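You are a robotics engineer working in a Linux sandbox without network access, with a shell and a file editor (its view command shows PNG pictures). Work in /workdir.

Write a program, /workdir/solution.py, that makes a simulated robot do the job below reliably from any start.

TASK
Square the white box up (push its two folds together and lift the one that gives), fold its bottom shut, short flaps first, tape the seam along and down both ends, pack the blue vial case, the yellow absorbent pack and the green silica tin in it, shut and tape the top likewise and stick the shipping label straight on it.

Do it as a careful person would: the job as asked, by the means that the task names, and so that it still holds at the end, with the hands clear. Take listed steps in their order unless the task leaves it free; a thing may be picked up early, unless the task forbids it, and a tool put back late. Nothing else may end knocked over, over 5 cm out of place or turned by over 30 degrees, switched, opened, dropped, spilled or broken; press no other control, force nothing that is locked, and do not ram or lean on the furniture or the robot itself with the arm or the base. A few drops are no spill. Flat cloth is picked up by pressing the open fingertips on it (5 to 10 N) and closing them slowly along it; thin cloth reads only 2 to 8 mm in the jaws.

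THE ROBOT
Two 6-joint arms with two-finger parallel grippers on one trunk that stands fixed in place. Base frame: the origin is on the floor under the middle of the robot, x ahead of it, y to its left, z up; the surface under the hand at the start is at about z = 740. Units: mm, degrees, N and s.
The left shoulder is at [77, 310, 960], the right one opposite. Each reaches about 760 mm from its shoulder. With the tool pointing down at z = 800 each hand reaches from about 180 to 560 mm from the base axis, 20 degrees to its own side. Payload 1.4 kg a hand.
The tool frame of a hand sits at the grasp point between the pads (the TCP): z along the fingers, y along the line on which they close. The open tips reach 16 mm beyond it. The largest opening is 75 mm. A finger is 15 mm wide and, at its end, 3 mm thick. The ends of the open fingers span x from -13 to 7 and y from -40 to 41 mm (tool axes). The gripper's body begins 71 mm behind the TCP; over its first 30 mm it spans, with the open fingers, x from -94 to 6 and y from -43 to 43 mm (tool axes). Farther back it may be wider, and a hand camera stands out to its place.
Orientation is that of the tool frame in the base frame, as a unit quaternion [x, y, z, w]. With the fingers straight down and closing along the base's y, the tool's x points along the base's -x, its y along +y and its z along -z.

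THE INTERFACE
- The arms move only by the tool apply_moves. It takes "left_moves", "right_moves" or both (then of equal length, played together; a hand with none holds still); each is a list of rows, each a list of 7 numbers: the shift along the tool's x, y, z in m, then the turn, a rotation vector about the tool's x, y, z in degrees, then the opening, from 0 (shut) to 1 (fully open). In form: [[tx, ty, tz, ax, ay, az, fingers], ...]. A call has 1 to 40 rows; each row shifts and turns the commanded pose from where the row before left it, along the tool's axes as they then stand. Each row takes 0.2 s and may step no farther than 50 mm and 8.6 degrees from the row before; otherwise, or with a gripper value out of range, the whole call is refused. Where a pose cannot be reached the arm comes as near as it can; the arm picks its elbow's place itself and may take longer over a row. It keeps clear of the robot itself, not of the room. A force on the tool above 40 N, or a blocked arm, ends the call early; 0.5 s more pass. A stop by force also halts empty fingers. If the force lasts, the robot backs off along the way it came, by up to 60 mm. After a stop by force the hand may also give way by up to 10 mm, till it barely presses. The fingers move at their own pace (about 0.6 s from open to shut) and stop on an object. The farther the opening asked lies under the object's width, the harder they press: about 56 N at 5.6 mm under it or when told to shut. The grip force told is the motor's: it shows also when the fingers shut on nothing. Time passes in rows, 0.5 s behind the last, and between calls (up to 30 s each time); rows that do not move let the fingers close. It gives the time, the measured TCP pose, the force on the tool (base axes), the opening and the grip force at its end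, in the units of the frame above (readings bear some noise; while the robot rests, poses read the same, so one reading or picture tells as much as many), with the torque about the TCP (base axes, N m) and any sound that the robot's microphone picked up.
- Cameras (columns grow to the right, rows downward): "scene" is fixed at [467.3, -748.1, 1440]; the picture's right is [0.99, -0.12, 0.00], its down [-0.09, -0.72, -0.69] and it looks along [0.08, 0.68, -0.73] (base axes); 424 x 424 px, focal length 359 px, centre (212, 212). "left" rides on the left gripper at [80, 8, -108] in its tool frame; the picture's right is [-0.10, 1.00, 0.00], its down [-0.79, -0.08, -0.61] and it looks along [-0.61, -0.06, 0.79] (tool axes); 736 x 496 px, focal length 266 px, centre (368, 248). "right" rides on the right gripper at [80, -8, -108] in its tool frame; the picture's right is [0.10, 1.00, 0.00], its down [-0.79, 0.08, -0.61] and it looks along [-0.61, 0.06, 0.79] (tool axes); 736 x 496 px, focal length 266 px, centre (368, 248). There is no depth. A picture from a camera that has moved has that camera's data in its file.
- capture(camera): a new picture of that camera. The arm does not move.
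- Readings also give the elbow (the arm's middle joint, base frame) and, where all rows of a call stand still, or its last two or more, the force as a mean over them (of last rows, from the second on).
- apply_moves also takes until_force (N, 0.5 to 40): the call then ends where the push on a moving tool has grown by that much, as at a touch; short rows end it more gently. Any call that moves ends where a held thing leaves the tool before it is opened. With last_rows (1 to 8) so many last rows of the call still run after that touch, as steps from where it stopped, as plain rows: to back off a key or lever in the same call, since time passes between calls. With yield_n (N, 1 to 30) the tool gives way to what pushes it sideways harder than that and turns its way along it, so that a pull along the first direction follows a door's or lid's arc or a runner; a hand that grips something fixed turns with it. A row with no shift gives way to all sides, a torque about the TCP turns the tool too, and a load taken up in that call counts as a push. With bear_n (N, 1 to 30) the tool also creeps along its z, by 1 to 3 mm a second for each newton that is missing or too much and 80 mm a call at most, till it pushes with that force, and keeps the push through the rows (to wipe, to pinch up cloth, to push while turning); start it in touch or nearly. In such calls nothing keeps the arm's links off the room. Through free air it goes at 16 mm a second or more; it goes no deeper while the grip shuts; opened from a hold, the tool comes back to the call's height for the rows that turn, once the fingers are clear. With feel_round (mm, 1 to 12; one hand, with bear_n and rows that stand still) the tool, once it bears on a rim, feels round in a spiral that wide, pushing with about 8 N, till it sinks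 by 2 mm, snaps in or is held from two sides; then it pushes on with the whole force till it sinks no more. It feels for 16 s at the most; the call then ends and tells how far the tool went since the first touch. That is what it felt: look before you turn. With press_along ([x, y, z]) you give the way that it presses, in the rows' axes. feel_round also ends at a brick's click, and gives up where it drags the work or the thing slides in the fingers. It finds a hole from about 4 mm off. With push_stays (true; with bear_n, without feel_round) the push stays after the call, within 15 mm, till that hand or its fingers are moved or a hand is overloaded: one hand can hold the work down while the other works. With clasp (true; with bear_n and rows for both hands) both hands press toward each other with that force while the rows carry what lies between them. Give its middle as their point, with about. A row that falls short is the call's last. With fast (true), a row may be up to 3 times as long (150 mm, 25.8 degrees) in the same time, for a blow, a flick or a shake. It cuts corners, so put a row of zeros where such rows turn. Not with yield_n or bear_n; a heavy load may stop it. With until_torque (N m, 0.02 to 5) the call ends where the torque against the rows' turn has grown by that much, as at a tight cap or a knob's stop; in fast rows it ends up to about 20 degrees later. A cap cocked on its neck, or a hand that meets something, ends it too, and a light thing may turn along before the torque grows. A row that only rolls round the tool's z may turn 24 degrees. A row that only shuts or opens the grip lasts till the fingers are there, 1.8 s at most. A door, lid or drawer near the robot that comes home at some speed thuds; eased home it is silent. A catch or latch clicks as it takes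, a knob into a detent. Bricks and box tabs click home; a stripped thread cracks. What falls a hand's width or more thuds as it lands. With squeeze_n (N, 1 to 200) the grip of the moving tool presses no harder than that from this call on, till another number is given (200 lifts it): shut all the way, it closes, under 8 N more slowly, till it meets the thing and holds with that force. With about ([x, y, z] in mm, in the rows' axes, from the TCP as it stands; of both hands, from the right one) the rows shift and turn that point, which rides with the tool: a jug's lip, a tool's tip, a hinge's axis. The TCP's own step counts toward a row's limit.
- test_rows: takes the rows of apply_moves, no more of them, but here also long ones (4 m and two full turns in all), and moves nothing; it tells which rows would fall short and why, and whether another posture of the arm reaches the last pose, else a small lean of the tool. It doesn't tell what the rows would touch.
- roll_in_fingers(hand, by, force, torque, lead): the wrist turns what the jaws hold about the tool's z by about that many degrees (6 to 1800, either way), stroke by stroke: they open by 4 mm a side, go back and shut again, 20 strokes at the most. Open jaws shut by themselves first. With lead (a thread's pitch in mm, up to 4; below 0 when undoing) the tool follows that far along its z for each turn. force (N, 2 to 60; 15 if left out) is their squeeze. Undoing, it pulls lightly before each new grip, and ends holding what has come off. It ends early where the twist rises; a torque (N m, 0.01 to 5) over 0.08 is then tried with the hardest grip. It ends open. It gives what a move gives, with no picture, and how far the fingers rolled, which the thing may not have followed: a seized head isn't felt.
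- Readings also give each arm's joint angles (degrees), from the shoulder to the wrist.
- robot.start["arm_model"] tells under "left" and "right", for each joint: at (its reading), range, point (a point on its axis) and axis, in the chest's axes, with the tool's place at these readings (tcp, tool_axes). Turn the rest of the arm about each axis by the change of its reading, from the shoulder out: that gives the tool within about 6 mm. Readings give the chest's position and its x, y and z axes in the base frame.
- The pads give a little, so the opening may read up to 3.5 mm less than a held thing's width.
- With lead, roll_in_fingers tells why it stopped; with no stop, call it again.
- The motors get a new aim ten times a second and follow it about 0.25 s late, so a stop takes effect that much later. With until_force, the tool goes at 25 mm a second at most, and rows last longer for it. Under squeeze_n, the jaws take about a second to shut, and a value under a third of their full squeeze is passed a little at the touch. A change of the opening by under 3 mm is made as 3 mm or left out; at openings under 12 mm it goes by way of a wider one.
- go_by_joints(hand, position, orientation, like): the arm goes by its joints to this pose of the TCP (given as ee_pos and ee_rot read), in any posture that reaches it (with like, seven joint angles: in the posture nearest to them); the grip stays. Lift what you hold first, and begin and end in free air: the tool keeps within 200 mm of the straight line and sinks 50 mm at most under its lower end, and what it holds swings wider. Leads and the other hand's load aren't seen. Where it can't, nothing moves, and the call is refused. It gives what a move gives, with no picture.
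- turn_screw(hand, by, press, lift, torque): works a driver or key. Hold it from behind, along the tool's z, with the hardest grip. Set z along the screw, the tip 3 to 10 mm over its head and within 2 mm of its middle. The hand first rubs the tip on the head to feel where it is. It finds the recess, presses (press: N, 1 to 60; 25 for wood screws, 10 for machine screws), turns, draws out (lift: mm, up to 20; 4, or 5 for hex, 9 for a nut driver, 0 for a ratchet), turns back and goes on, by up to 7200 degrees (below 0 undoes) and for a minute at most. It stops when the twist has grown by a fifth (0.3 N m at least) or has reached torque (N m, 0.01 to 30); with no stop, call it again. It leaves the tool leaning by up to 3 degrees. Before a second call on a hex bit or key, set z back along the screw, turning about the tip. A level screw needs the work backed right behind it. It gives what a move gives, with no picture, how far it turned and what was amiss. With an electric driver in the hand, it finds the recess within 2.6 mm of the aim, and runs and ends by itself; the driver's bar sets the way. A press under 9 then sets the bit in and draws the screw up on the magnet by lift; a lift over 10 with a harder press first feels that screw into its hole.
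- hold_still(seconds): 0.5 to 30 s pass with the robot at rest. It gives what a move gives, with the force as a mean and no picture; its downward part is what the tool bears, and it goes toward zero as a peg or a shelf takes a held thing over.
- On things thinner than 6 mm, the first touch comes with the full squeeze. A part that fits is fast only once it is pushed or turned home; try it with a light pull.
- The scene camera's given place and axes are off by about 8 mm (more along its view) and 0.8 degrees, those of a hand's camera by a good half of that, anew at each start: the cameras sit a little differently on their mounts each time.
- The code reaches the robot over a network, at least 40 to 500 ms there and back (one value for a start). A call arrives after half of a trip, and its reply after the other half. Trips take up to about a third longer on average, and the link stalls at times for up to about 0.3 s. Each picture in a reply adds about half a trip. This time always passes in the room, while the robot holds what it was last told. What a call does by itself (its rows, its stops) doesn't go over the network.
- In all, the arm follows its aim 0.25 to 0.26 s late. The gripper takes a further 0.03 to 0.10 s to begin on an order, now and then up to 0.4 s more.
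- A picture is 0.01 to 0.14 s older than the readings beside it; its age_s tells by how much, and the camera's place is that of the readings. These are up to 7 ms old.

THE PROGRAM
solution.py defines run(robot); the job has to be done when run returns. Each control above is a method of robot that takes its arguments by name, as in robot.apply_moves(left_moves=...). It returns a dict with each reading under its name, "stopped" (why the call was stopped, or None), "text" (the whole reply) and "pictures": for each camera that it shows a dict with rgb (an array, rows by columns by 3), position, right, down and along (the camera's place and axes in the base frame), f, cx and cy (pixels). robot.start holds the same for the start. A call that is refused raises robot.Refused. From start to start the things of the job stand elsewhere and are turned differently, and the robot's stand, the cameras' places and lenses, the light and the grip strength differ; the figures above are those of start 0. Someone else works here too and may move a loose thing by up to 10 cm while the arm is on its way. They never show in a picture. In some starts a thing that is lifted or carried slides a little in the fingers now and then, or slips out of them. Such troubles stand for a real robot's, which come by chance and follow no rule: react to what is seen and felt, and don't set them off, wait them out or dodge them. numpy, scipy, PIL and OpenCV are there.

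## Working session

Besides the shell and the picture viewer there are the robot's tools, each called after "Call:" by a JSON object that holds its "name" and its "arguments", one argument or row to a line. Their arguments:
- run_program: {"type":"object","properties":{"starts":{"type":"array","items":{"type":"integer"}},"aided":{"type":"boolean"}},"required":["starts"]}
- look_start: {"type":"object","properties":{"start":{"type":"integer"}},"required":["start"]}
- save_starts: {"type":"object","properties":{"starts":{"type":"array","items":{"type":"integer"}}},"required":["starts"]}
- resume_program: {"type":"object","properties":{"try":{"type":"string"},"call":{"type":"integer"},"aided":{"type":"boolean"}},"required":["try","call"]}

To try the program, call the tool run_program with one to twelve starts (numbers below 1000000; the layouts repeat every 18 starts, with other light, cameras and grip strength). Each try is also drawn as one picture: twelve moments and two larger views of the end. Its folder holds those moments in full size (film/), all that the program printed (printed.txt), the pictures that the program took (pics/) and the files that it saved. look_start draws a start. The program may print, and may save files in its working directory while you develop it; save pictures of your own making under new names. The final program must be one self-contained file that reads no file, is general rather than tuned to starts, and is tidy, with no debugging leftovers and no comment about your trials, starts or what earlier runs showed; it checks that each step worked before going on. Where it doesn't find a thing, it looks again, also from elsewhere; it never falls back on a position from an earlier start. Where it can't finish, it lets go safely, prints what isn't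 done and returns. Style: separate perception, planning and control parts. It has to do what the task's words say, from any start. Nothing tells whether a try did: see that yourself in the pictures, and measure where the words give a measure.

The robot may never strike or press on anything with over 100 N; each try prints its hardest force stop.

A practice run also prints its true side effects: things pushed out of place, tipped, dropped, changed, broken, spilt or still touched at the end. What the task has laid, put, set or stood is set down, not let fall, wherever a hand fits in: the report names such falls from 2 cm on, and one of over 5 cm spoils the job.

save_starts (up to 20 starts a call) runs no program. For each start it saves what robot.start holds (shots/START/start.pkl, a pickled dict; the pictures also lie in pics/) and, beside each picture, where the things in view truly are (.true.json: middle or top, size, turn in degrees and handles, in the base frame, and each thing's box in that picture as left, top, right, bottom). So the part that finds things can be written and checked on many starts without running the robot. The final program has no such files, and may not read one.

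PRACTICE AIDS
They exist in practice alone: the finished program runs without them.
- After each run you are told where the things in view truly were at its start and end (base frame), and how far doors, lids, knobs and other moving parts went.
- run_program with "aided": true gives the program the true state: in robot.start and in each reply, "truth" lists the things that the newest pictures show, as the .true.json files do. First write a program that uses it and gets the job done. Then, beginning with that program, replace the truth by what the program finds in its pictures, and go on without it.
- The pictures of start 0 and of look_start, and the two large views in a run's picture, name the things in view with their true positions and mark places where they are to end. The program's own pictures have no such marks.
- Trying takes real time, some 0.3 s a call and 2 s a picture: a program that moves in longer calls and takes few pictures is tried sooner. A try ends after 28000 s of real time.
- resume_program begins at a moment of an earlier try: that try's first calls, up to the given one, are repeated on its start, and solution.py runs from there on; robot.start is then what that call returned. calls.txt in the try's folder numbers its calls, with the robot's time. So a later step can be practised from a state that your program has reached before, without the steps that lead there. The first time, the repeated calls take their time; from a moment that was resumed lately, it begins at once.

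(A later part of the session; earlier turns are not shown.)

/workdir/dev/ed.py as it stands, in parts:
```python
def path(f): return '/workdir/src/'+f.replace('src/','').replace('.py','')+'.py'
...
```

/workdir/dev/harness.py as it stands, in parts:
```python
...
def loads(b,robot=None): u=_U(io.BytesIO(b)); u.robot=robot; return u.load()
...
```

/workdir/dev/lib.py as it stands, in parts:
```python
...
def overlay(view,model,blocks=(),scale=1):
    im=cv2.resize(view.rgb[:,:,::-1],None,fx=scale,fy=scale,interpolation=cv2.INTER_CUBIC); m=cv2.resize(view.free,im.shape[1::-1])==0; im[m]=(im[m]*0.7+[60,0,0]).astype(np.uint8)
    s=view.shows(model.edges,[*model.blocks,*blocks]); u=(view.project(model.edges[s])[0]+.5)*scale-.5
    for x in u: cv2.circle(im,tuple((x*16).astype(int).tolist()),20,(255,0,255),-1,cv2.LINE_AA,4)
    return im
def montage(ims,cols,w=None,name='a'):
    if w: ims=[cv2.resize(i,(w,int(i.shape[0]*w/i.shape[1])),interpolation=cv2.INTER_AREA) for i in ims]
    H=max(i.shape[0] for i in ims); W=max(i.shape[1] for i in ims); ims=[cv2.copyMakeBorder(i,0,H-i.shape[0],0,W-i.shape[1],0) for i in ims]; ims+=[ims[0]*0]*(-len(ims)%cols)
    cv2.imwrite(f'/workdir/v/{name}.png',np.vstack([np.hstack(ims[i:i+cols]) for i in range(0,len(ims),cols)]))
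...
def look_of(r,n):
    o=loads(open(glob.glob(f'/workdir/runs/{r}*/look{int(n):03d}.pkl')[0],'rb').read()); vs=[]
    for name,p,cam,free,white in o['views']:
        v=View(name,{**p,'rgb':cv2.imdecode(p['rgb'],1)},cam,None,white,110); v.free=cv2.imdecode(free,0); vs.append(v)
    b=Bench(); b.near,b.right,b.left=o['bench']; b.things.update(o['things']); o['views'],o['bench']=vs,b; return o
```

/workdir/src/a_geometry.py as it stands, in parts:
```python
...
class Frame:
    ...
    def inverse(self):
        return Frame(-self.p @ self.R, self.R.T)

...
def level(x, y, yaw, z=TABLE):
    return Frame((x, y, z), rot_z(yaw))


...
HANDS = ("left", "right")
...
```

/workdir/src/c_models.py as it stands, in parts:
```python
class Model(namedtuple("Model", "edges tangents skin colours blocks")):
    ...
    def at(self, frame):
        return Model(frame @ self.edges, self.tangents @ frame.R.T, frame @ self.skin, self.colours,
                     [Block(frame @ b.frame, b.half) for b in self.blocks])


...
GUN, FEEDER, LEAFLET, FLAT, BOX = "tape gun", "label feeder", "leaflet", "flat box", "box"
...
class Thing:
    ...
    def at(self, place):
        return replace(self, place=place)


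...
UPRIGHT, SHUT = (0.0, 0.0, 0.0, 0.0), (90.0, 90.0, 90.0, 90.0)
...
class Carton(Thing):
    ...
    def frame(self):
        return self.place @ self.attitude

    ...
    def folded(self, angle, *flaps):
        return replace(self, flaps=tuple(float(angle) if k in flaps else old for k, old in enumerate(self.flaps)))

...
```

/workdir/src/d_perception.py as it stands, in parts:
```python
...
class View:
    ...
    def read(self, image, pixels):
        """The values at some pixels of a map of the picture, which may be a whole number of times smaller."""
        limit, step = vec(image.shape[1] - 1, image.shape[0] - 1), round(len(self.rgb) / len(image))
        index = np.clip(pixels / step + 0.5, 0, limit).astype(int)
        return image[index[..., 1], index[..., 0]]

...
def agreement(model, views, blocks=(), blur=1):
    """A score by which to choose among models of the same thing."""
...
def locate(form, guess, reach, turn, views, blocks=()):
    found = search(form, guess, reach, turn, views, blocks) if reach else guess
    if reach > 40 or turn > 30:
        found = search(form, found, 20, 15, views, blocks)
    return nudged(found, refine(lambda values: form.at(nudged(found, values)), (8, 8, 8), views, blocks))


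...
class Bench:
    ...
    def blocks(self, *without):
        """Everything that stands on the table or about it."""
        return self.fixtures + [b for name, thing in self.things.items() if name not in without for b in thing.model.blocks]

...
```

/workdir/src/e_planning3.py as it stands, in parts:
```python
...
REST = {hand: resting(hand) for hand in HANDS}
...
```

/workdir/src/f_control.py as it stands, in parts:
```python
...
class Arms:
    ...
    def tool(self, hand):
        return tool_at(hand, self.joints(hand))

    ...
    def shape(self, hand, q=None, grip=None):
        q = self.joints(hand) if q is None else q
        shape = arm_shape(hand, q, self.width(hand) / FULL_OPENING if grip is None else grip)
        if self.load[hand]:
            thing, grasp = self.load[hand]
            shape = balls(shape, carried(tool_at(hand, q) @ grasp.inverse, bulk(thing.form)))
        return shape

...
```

```bash
cd /workdir && export OMP_NUM_THREADS=1; cat > dev/t1.py <<'E'
import sys; sys.path.insert(0,'dev'); from lib import *
ims=[]
for n,pl,fl in ((401,(426,-41,86),(0,0,0,7)),(468,(467,-90,92),(7,37,0,-2))):
    o=look_of('102_start28',n); b=replace(o['things'][BOX],place=level(*pl),flaps=fl); bl=o['bench'].blocks(BOX)
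    for f in (0,1):
        for v in o['views']:
            print(n,f,v.name,np.round([agreement(b.folded(a,f).model,[v],bl)-agreement(b.model,[v],bl) for a in range(-10,96,8)]).astype(int))
    ims+=[overlay(v,b.model,bl) for v in o['views']]
ims=[i if i.shape[1]>500 else cv2.resize(i[90:290,100:400],(736,496)) for i in ims]
montage(ims,3,520)
E
python dev/t1.py
```

```text
401 0 left [-4 -1  0 -2 -2 -3 -2 -3 -2 -2 -5 -6 -9 -9]
401 0 right [ 4  1 -2 -2 -2 -2 -3 -2 -1 -1  1  1  1  3]
401 0 scene [-4  0 -5 -6 -6 -5 -4  4  0  0  0  1  1  5]
401 1 left [ 2  1 -5 -7 -7 -7 -7 -8 -7 -8 -7 -3 -4 -2]
401 1 right [ 3  0 12  8  8  8  8  7  7  5  4  5  4  7]
401 1 scene [ -7   0  -5  -7  -7 -12 -10 -11 -13 -13 -12 -10 -11  -9]
468 0 left [ -5  -2  -1  -1  -3  -2  -2  -5  -5  -6  -8  -8 -10  -8]
468 0 right [-1  3  0 -1 -2 -2 -2 -1 -3 -3 -1  0 -1 -1]
468 0 scene [-6 -5  0 -4 -4 -5 -8 -4 -2 -3 -1  0  4  1]
468 1 left [-6 -7 -7 -6 -6 -5 -1 -5 -5 -8 -6 -3 -3 -5]
468 1 right [-22 -16 -10  -7  -6  -5   1   1   0  -1  -5  -6  -8  -7]
468 1 scene [ 0 -4 -8 -3 -6 -4  1 -1 -1  0 -3 -5  4  2]
```

View /workdir/v/a.png

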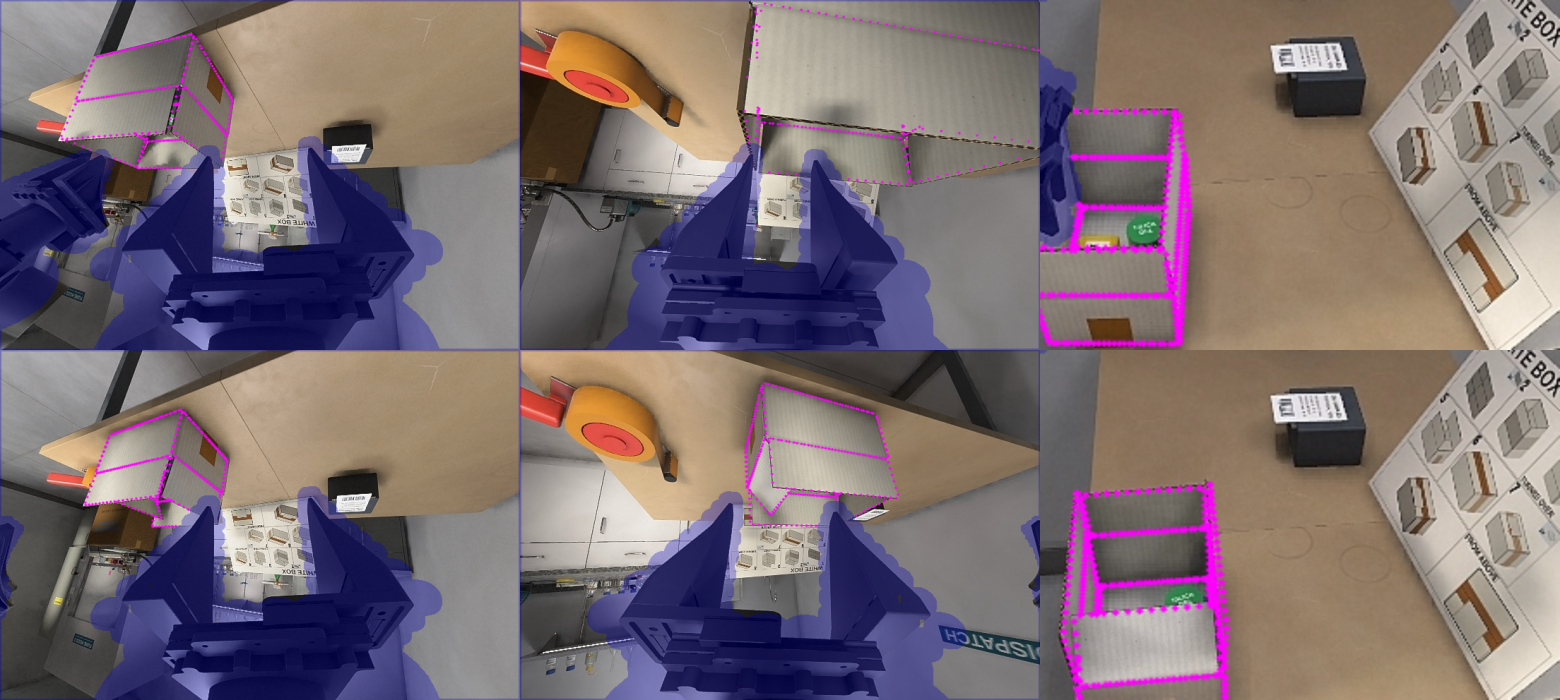

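```bash
cd /workdir && export OMP_NUM_THREADS=1; cat > dev/flapdata.py <<'E'
import sys; sys.path.insert(0,'dev'); from lib import *
D=[]
for f in sorted(glob.glob('runs/10[0-2]_*/look*.pkl')):
    r,n=f.split('/')[1],f[-7:-4]; o=loads(open(f,'rb').read()); b=o['things'].get(BOX)
    if b is None or b.tip or len(o['views'])<3: continue
    rest=all(np.linalg.norm(o['tools'][h].p-REST[h].tool.p)<15 for h in HANDS)
    if not b.in_doubt and not (rest and b.flaps!=SHUT): continue
    T=[v for k,v in o['truth'].items() if k.endswith('flap') and v['n']>o['n']-4 and v['centre'][2]>b.frame.p[2]+30]
    o=look_of(r,n); bl=o['bench'].blocks(BOX); b2=b.at(locate(b.form,b.place,40,8,o['views'],bl)); fl=[None]*4
    for v in T:
        c=b2.place.inverse@np.array(v['centre'],float); short=' left ' in v['name'] or ' right ' in v['name']
        fl[(0 if c[0]>0 else 1) if short else (2 if c[1]>0 else 3)]=v['now']
    if None in fl: continue
    D.append((r,n,rest,b.flaps,b.in_doubt,tuple(fl)))
pickle.dump(D,open('dev/flapdata.pkl','wb')); print(len(D),sum(d[2] for d in D))
from collections import Counter
print(Counter((d[2],d[4],tuple(int(round(x/15)*15) for x in d[5])) for d in D))
E
time python dev/flapdata.py
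```

```text
202 79
Counter({(False, (0,), (15, 0, 0, 0)): 27, (False, (1,), (15, 15, 0, 0)): 27, (False, (3,), (90, 90, 30, 30)): 27, (True, (2, 3), (90, 90, 45, 45)): 27, (False, (2,), (90, 90, 30, 0)): 25, (True, (0, 1), (90, 90, 0, 0)): 23, (True, (), (0, 0, 0, 0)): 8, (False, (2,), (0, 30, 0, 0)): 5, (True, (0, 1), (75, 90, 0, 0)): 4, (False, (1,), (0, 0, 0, 0)): 4, (True, (0, 1), (0, 0, 0, 0)): 4, (True, (2, 3), (0, 30, 0, 0)): 4, (True, (), (0, 30, 0, 0)): 4, (False, (0,), (0, 0, 0, 0)): 3, (True, (), (90, 90, 45, 45)): 2, (False, (2,), (75, 90, 30, 0)): 2, (True, (1,), (0, 0, 0, 0)): 1, (False, (2,), (0, 0, 0, 0)): 1, (False, (3,), (0, 0, 0, 0)): 1, (True, (1,), (0, 15, 0, 0)): 1, (True, (0, 1), (0, 30, 0, 0)): 1, (False, (3,), (0, 30, 0, 0)): 1})
real	1m27.913s
user	1m25.884s
sys	0m2.045s
```

```bash
cd /workdir && wc -l src/*.py && grep -n "def \|^class " src/d_perception.py
```

```text
   209 src/a_geometry.py
    86 src/b_shapes.py
   294 src/c_models.py
   613 src/d_perception.py
   113 src/e_planning.py
   236 src/e_planning2.py
   510 src/e_planning3.py
   204 src/f_control.py
   534 src/g_job.py
  2799 total
14:def smeared(image, blur):
20:class View:
23:    def __init__(self, name, picture, camera, robot, white, nearest=110):
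33:    def _contours(self, centres, radii):
43:    def project(self, points, camera=None):
47:    def rays(self, pixels):
52:    def read(self, image, pixels):
58:    def unhidden(self, points, blocks):
71:    def shows(self, points, blocks=()):
76:    def coloured(self):
90:    def tones(self):
94:    def likeness(self, colour, blur):
100:    def edge_field(self, blur):
111:    def crossings(self, points, tangents, reach):
135:    def features(self):
145:def edge_match(view, points, tangents, blur):
153:def skin_match(view, points, colours, blur):
161:def agreement(model, views, blocks=(), blur=1):
171:def nudged(frame, values):
175:def search(form, guess, reach, turn, views, blocks=()):
182:    def score(trials, blur):
200:def edge_pairs(model, view, blocks, reach):
209:def refine(build, spreads, views, blocks=()):
217:        def misfit(change):
226:def robust_step(misfit, values, spreads, scale):
242:def support(model, views, blocks=()):
260:def share_coloured(points, colour, views, blocks):
267:def locate(form, guess, reach, turn, views, blocks=()):
274:def fit_thing(guess, reach, turn, views, blocks):
280:def fit_carton(guess, reach, turn, views, blocks):
282:    def best(cartons):
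293:    def build(values):
300:def fit_across(model, direction, views, blocks):
307:def slide_in_jaws(hub, view):
329:def adjusted(frame, values):
333:def align_camera(views, model, spreads, blocks=()):
337:    def score(values):
347:        def misfit(change):
357:def mount_from_fingers(hand, views):
364:def matched_rays(views):
379:class Calibration:
382:    def __init__(self, views, readings, mounts):
388:    def result(self, hand, errors=None):
393:    def _cameras(self, errors):
398:    def _ray_misfit(self, cameras):
405:    def _correct(self, change):
410:    def fit_features(self):
415:    def fit_things(self, things):
419:        def placed(values):
422:        def model(values):
428:            def misfit(change):
441:def white_of(views):
465:def colour_map(views, colours, height):
476:def telling(views, thing):
481:class Bench:
484:    def __init__(self):
489:    def table(self):
493:    def fixtures(self):
497:    def blocks(self, *without):
501:    def put(self, thing):
504:    def inset(self, points):
509:    def measure_table(self, views):
516:    def spot(self, name, views):
525:    def find(self, name, views, others=()):
532:        def guesses():
558:    def review(self, views, *without):
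567:class Eyes:
570:    def __init__(self, robot, arms):
576:    def look(self, *names, hiding=HANDS):
590:    def calibrate(self, views, readings, bench):
```

```bash
cd /workdir && cat src/g_job.py
```

```text
# ======================================================================================
# The job
# ======================================================================================

# Postures of the left arm from which its camera sees the table; the right arm mirrors them.
SURVEY = ((-29, -42, 145, 18, 24, -59), (-53, -42, 149, 23, -53, 20), (-25, 15, 95, 50, 0, -25),
          (14, 10, 95, 58, 0, 0), (16, 10, 104, 29, 63, 99), (-55, -15, 111, 70, -19, 95),
          (30, 30, 103, 62, 60, -81), (-10, -25, 125, 45, 10, 0))
LOOKOUTS = (SURVEY[7], SURVEY[0], SURVEY[1], SURVEY[3])
UNKNOWN_TABLE = [block((900, 0, 790), (1280, 2000, 100)), block((900, 0, 900), (520, 2000, 400))]


class Worker:
    """Looks, makes room, and picks things up and puts them down."""

    def __init__(self, robot):
        self.arms = Arms(robot)
        self.eyes = Eyes(robot, self.arms)
        self.bench = Bench()
        self.things = self.bench.things
        self.homes = {}
        self.movable = set(ITEM_SIZE)

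    @property
    def free_hands(self):
        return [hand for hand in HANDS if not self.arms.load[hand]]

    def travel(self, **goals):
        self.arms.travel([*self.bench.blocks(), self.bench.table], **goals)

    def planner(self, *things):
        return Planner(self.bench, self.arms.offsets, *things)

    def survey(self):
        for hand in HANDS:
            self.arms.anchor(hand)
        views, readings = [], []
        for posture in SURVEY:
            self.arms.travel(TRUNK + UNKNOWN_TABLE, **postured(posture, HANDS))
            views += self.eyes.look(*(CAMERAS if posture in LOOKOUTS[::2] else HANDS))
            readings += [self.arms.readings(hand) for hand in HANDS]
        self.eyes.calibrate(views, readings, self.bench)
        for name in (FLAT, *LOOSE):
            if name not in self.things:
                self.see(name)

    def lookouts(self):
        """Gives the views from where the hands are, and then those from one place after another."""
        yield self.eyes.look()
        for posture in LOOKOUTS:
            self.travel(**postured(posture, self.free_hands))
            yield self.eyes.look()

    def glance(self, name, views, *states):
        """Looks for a thing in some views, and tells whether it was found."""
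        self.bench.review(views, name)
        return self.bench.find(name, views, states)

    def seek(self, name, *states):
        return any(self.glance(name, views, *states) for views in accumulate(self.lookouts()))

    def see(self, name, *states):
        if not self.seek(name, *states):
            if name in ITEM_SIZE:
                self.things.pop(name, None)
            raise Trouble(f"the {name} is not to be seen")
        return self.things[name]

    def shown_as(self, colour, points):
        """The share of some points that are seen to have a colour."""
        for views in self.lookouts():
            share = share_coloured(points, colour, views, self.bench.blocks())
            if share is not None:
                return share
        raise Trouble("the work is not to be seen")

    def make_room(self, recipe, name, *also):
        """Moves what has to be moved for a recipe, and gives it with all its values settled."""
        content_with = AMPLE
        for _ in range(7):
            plan = self.planner(*(self.things[one] for one in (name, *also))).plan(recipe, self.movable, content_with)
            if plan.in_the_way:
                self.set_aside(plan.in_the_way[0], plan.script.sweep)
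            elif plan.place:
                self.shift(name, plan.place)
                content_with = BEARABLE - 1
            else:
                return recipe.given(**plan.values)
            recipe = recipe.like(plan.values)
        raise Trouble(f"no room can be made to work on the {name}")

    def prepare(self, recipe, *names):
        """Takes the hands to the first pose of a recipe, and gives it settled for the things as seen from there."""
        for _ in range(4):
            settled = self.make_room(recipe, *names)
            before = [self.things[name] for name in names]
            self.travel(**settled(*before)["ready"][0].aims)
            if not has_moved(before[-1], self.see(names[-1])):
                self.travel(**settled(*(self.things[name] for name in names))["ready"][0].aims)
                return settled
        raise Trouble(f"the {names[-1]} does not stay where it is")

    def script(self, recipe, *names):
        return self.prepare(recipe, *names)(*(self.things[name] for name in names))

    def shift(self, name, goal):
        script = self.script((dragging if name == FLAT else shifting).given(goal=goal), name)
        self.arms.follow(script["take"], 5)
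        self.arms.follow(script["shift"], 7, 2)
        self.bench.put(self.things[name].at(goal))
        self.arms.follow(script["leave"])
        self.see(name)

    def pick_up(self, name, hand, script):
        thing = self.things[name]
        self.arms.follow(script["near"], 10)
        if self.bench.find(name, self.eyes.look(hand, "scene")) and has_moved(thing, self.things[name]):
            raise Trouble(f"the {name} has been moved")
        self.arms.follow(script["take"], 10)
        self.arms.grip(thing.holding.squeeze, **{hand: 0.0})
        if not self.grips(hand, thing):
            raise Trouble(f"the {name} is not in the fingers")
        self.homes.setdefault(name, thing.place)
        self.arms.load[hand] = Load(thing, script.grasp)
        del self.things[name]
        self.arms.follow(script["lift"], 10)
        self.check_hold(hand)

    def grips(self, hand, thing):
        return abs(self.arms.width(hand) - thing.holding.width) < 7

    def check_hold(self, hand):
        thing = self.arms.load[hand].thing
        if not self.grips(hand, thing):
            raise Trouble(f"the {thing.name} has slipped from the fingers")

    def put_down(self, hand, place):
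        """Sets what a hand carries down from just above a place, and lets go of it."""
        thing, grasp = self.arms.load[hand]
        self.arms.move(5, **{hand: place @ grasp})
        self.arms.load[hand] = None
        self.bench.put(thing.at(place))
        self.arms.grip(**{hand: thing.holding.opening})
        self.arms.move(12, **{hand: (place @ grasp).backed(75)})

    def move_thing(self, name, hand, recipe, *beside):
        script = self.script(recipe, *beside, name)
        self.pick_up(name, hand, script)
        self.arms.follow(script["carry"], 20, 5)
        self.put_down(hand, script.result.place)
        self.see(name)

    def set_aside(self, name, sweep):
        """Moves an item out of the way of a sweep, or at least to where it can be gripped."""
        item, hand = self.things[name], nearer_hand(self.things[name])
        self.movable.discard(name)
        try:
            self.move_thing(name, hand, setting_aside.given(hand=hand, spot=self.planner(item).free_spot(hand, sweep)))
        except NoRoom:
            script = self.script(drawing_in.given(hand=nearer_hand(self.things[name])), name)
            self.bench.put(script.result)
            self.arms.follow(script["draw"], 5)
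            self.see(name)
        finally:
            self.movable.add(name)

    def put_back(self, hand):
        """Sets what a hand carries down where it was taken from."""
        thing, grasp = self.arms.load[hand]
        self.travel(**{**REST, hand: (thing.place @ grasp).raised(60)})
        self.check_hold(hand)
        self.put_down(hand, thing.place)

    def let_go(self):
        """Frees both hands after a mishap and takes them to rest."""
        self.arms.relax(*HANDS)
        for hand in HANDS:
            if self.arms.load[hand] and not self.grips(hand, self.arms.load[hand].thing):
                self.arms.load[hand] = None
        for hand in self.free_hands:
            with suppress(Trouble):
                self.arms.withdraw(hand)
        for hand in HANDS:
            if self.arms.load[hand] and self.arms.load[hand].thing.name != LABEL:
                self.put_back(hand)
        self.travel(**REST)


def postured(posture, hands):
    return {hand: Aim(tool_at(hand, mirrored(hand, posture)), 1.0) for hand in hands}


def has_moved(before, after, by=16, turned_by=8):
    distance, angle = before.place.apart(after.place)
    return distance > by or before.on_side != after.on_side or not before.is_round and angle > turned_by


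def nearer_hand(thing):
    return "left" if thing.place.p[1] > 0 else "right"


ATTEMPTS = 5


class Job(Worker):
    """The steps of the task. Each can be taken up again from the state in which a mishap has left it."""

    def __init__(self, robot):
        super().__init__(robot)
        self.packed = {}

    def steps(self):
        return [("find the things", self.survey),
                ("square the box up", self.square_up),
                ("stand the box on end", self.stand_up),
                ("fold the bottom's short flaps in", self.fold_short),
                ("shut and tape the bottom", self.shut_and_tape),
                ("turn the box over", self.turn_over),
                *((f"pack the {name}", partial(self.pack, name)) for name in STOWAGE),
                ("fold the top's short flaps in", self.fold_short),
                ("shut and tape the top", self.shut_and_tape),
                ("put the tape gun back", self.return_gun),
                ("stick the label on", self.stick_label)]

    def persist(self, step):
        for attempt in range(ATTEMPTS):
            try:
                if attempt and self.things:
                    self.recover()
                return step()
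            except Trouble as trouble:
                print(f"A try failed, as {trouble}.")
        raise Trouble(f"{ATTEMPTS} tries in a row failed")

    def recover(self):
        """Frees the hands and finds out how the box stands and where things that were lost now are."""
        self.let_go()
        if FLAT in self.things and not self.seek(FLAT):
            self.bench.put(Carton(BOX, self.things.pop(FLAT).place @ lying(30), tip=90.0, lean=60.0))
        if BOX in self.things:
            self.see(BOX, *self.box.upsets)
        if GUN not in self.things:
            self.see(GUN)
        for name in set(ITEM_SIZE) - set(self.things) - set(self.packed):
            if self.seek(name) and BOX in self.things:
                if self.box.surrounds(self.things[name]):
                    self.packed[name] = self.things.pop(name)

    @property
    def box(self):
        return self.things[BOX]

    def change_box(self, **changes):
        self.bench.put(replace(self.box, **changes))

    def tip_of(self, hand):
        return self.arms.tool(hand) @ self.arms.aim[hand].at

    def lift_fold(self):
        """Brings the fold of the flat box half way up, and gives the script by which that goes on."""
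        recipe = self.prepare(opening.given(height=UPPER_LAYER), FLAT)
        flat, height, wanted = self.things[FLAT], UPPER_LAYER + 2, UPPER_LAYER
        self.arms.follow(recipe(flat)["sound"], 4)
        table = self.tip_of("right")[2]
        for _ in range(14):
            script = recipe(flat, height=height)
            self.arms.follow(script["take"], 4)
            reached, span = self.tip_of("right")[2] - table, self.tip_of("left") - self.tip_of("right")
            if self.arms.pushing("right") @ unit(span) < 5:
                self.arms.move(8, left=script["take"][0].aims["left"], right=script["ready"][0].aims["right"])
                height, wanted = height - 3, wanted - 0.7
                continue
            if -1.3 < reached - wanted < 0.8:
                self.arms.follow(script["lift"], 5)
                if np.linalg.norm(self.tip_of("left") - self.tip_of("right")) < np.linalg.norm(span) - 9:
                    self.things.pop(FLAT)
                    return script
                self.arms.follow(script["lift"][-2:2:-1] + script["take"][-1:], 5)
                wanted += 1.0
            self.arms.follow(script["take"][-2::-1], 5)
            height += wanted - reached
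        raise Trouble("the fold does not give")

    def square_up(self):
        if FLAT in self.things:
            script = self.lift_fold()
        elif self.box.lean > 30:
            script = self.script(opening.given(height=-6).here(), BOX)
            self.arms.follow(script["sound"][:1] + script["take"] + script.get("lift", []), 4)
        else:
            return
        self.bench.put(script.result)
        self.arms.follow(script["raise"] + script["clear"], 5)
        self.travel(left=REST["left"])
        self.arms.follow(script["over"], 6)
        if self.see(BOX, *self.box.upsets[2:]).lean > 30:
            raise Trouble("the box has sprung back too far")

    def stand_up(self):
        self.square_up()
        if self.box.tip == 0:
            return
        recipe = self.prepare(standing_up, BOX)
        script = recipe(self.box, sole=12)
        self.arms.follow(script["take"], 8)
        self.arms.grip(25, left=0.0, right=0.0)
        self.arms.follow(script["turn"], 8, 2.5)
        self.arms.follow(script["rest"], 3)
        hanging = self.arms.borne()
        for sole in np.arange(8, -6, -1.5):
            script = recipe(self.box, sole=sole)
            self.arms.follow(script["rest"], 3)
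            if self.arms.borne() - hanging > 7:
                break
        self.arms.grip(3, left=0.0, right=0.0)
        self.arms.follow(script["swing"], 3)
        before = self.box
        self.bench.put(script.result)
        self.arms.grip(left=0.5, right=0.5)
        self.arms.follow(script["leave"], 10)
        if self.see(BOX, before).tip != 0:
            raise Trouble("the box has not stood up")

    def lay_down(self):
        script, before = self.script(laying_down, BOX), self.box
        self.arms.follow(script["take"], 4)
        self.arms.follow(script["turn"], 6)
        self.bench.put(script.result)
        self.arms.follow(script["leave"], 4)
        if self.see(BOX, before).tip != 90:
            raise Trouble("the box has not lain down")

    def turn_over(self):
        if not self.box.bottom_shut:
            self.change_box(tip=180.0, lean=0.0, flaps=UPRIGHT, bottom_shut=True)
        if self.box.tip == 180:
            self.lay_down()
        self.stand_up()

    def bend(self, recipe, hand, flap):
        script = self.script(recipe.given(hand=hand, flap=flap), BOX)
        self.bench.put(script.result)
        self.arms.follow(script["take"], 10)
        self.arms.follow(script["bend"], 6, 4, squeeze=25)
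        self.arms.follow(script["leave"], 12)

    def flaps_seen(self):
        self.travel(**REST)
        return self.see(BOX).flaps

    def push_flaps(self, recipe):
        script = self.script(recipe, BOX)
        self.change_box(in_doubt=script.result.in_doubt)
        self.arms.follow(script["fold"], 6, 4)
        self.bench.put(script.result)
        self.arms.follow(script["leave"], 10, 4)
        return self.flaps_seen()

    def bend_short(self):
        for hand, flap in zip(HANDS, SHORT_FLAPS):
            if self.box.flaps[flap] < 10:
                self.bend(bending_short, hand, flap)
        return self.flaps_seen()

    def fold_short(self):
        """Short flaps that will not bend are caught on a long one that leans in, so those are splayed."""
        self.make_room(folding_short, BOX)
        if min(self.bend_short()[:2]) < 7:
            for flap in LONG_FLAPS:
                self.bend(splaying, "left", flap)
            self.bend_short()
        if min(self.push_flaps(folding_short)[:2]) < 70:
            raise Trouble("a short flap has sprung back too far")
        self.bench.put(self.box.folded(90, *SHORT_FLAPS))

    def fold_long(self):
        for flap in LONG_FLAPS:
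            if self.box.flaps[flap] < 20:
                self.bend(bending_long, "left", flap)
        if min(self.push_flaps(folding_long)[2:]) < 36:
            raise Trouble("a long flap has sprung back too far")

    def shut_and_tape(self):
        if GUN not in self.homes:
            self.move_thing(GUN, "right", parking_gun)
        self.make_room(taping.given(grasp=WORKING_GRASP), BOX, GUN)
        if min(self.box.flaps[2:]) < 36:
            self.fold_long()
            self.make_room(taping.given(grasp=WORKING_GRASP), BOX, GUN)
        self.take_gun()
        self.tape()
        self.put_back("right")
        self.see(GUN)
        box = self.see(BOX).frame
        if self.shown_as("orange", box @ SEAM) < 0.8 or self.shown_as("orange", box @ TAIL) < 0.3:
            self.bench.put(self.box.expected(65, *LONG_FLAPS))
            raise Trouble("the tape does not cover the seam")

    def take_gun(self):
        try:
            script = self.script(taking_gun, GUN)
        except NoRoom:
            self.move_thing(GUN, "right", parking_gun)
            script = self.script(taking_gun, GUN)
        self.pick_up(GUN, "right", script)

    def check_box(self, views):
        before = self.box
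        if not self.bench.find(BOX, views) or has_moved(before, self.box):
            raise Trouble("the box has been moved")

    def true_grasp(self):
        """The grasp of the gun, corrected across the seam by how the left hand's camera sees its tape."""
        grasp = self.arms.load["right"].grasp
        if slide_in_jaws(self.arms.tool("right") @ grasp.inverse @ Frame(HUB), *self.eyes.look("right")) > 11:
            raise Trouble("the tape gun has slid in the fingers")
        view = self.eyes.look("left", hiding=["left"])
        self.check_box(view + self.eyes.look("scene"))
        held = self.arms.aim["right"].tool @ grasp.inverse
        off = fit_across(LOOSE_TAPE.at(held), held.R[:, 2], view, self.box.model.blocks)
        if off is None:
            raise Trouble("the tape is not to be seen in the gun")
        return grasp.shifted(-off * UP)

    def tape(self):
        gun, grasp = self.arms.load["right"]
        plan = self.planner(self.box, gun).plan(taping.given(grasp=grasp).here())
        self.travel(**plan.script["ready"][0].aims)
        self.check_hold("right")
        recipe = taping.given(grasp=self.true_grasp()).like(plan.values).here()
        script = self.planner(self.box, gun).plan(recipe).script
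        self.change_box(in_doubt=LONG_FLAPS)
        for name, poses in script.items():
            if name == "swap":
                self.arms.travel(self.bench.blocks(BOX) + poses[0].worked.blocks, left=poses[0].aims["left"])
            else:
                self.arms.follow(poses, 8 if name in ("ready", "let go", "brace", "leave") else 4)
            if name == "wall" and "rip" not in self.arms.heard:
                raise Trouble("the tape has not taken hold on the end wall")
        self.change_box(flaps=SHUT, in_doubt=())

    def return_gun(self):
        home = self.things[GUN].at(self.homes[GUN])
        if has_moved(home, self.things[GUN]):
            self.move_thing(GUN, "right", returning_gun.given(home=home.place), BOX)
        if has_moved(home, self.things[GUN], 30, 15):
            raise Trouble("the tape gun is not back in its place")

    def prepare_packing(self, name):
        """An item that cannot be gripped in a way that suits the box is first laid elsewhere."""
        base = self.packed[CASE].size[2] if name == TIN else 0
        for _ in range(3):
            try:
                return self.prepare(packing.given(hand=nearer_hand(self.things[name]), base=base), BOX, name)
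            except NoRoom:
                self.set_aside(name, bulk(self.box.model))
        raise NoRoom(f"there is no room to pack the {name}")

    def carry_in(self, name):
        recipe = self.prepare_packing(name)
        item, hand = self.things[name], recipe.values["hand"]
        script = recipe(self.box, item)
        self.pick_up(name, hand, script)
        self.travel(**{hand: script["above"][0].aims[hand]._replace(grip=0.0)})
        self.check_hold(hand)
        self.check_box(self.eyes.look())
        script = recipe(self.box, item)
        way_in = [pose.aims[hand]._replace(grip=0.0) for pose in script["above"] + script["lower"]]
        self.arms.move(10, **{hand: way_in[:-1]})
        self.arms.move(5, **{hand: way_in[-1]})
        self.arms.load[hand], self.packed[name] = None, item
        self.arms.grip(**{hand: script["leave"][0].aims[hand].grip})
        self.arms.follow(script["leave"], 12)

    def pack(self, name):
        if name in self.things:
            self.carry_in(name)
        view = self.eyes.look(self.prepare(peering, BOX).values["hand"])
        if (share_coloured(self.box.frame @ INSIDE, MODELS[name].colours[0], view, ()) or 0) < 0.02:
            self.packed.pop(name, None)
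            raise Trouble(f"the {name} is not to be seen in the box")
        self.packed.setdefault(name, Item(name, self.box.place))

    def peel_label(self):
        recipe = self.make_room(peeling, FEEDER)
        self.make_room(labelling.given(grasp=recipe(self.things[FEEDER]).grasp), BOX)
        script = self.script(peeling.like(recipe.values).given(flipped=recipe.values["flipped"]), FEEDER)
        feeder = self.things[FEEDER].place
        self.arms.follow(script["take"], 5)
        self.arms.grip(left=0.0)
        if self.arms.width("left") > 1.5:
            raise Trouble("the fingers have caught the feeder's edge")
        self.arms.follow(script["peel"], 5)
        if (share_coloured(feeder @ LABEL_BED, "pale", self.eyes.look("left"), ()) or 0) > 0.35:
            raise Trouble("the label has not come off the feeder")
        self.bench.put(Thing(BARE_FEEDER, self.things.pop(FEEDER).place))
        self.arms.load["left"] = Load(Thing(LABEL, feeder), script.grasp)

    def lay_label(self):
        script = self.script(labelling.given(grasp=self.arms.load["left"].grasp).here(), BOX)
        self.arms.load["left"] = None
        self.arms.follow(script["lay"], 4)
        self.arms.follow(script["press"], 6)
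        self.arms.follow(script["let go"], 4)
        self.travel(**script["away"][0].aims)
        self.arms.follow(script["dab"], 14)
        self.travel(**REST)

    def stick_label(self):
        if FEEDER in self.things:
            self.peel_label()
        if self.arms.load["left"]:
            self.lay_label()
        box = self.see(BOX).frame
        if all(self.shown_as("orange", box @ (UNDER_LABEL * vec(1, half, 1))) > 0.15 for half in (-1, 1)):
            raise Trouble("the label is not where it should be on the box")


def run(robot):
    job = Job(robot)
    steps = job.steps()
    try:
        while steps:
            job.persist(steps[0][1])
            steps.pop(0)
    except Exception as failure:
        print(f"Giving up, as {failure}. Not done: " + "; ".join(what for what, _ in steps) + ".")
        for tidy in (job.let_go, job.return_gun) if job.homes.get(GUN) else (job.let_go,):
            with suppress(Exception):
                tidy()
    else:
        print("The box is packed, taped and labelled.")
```

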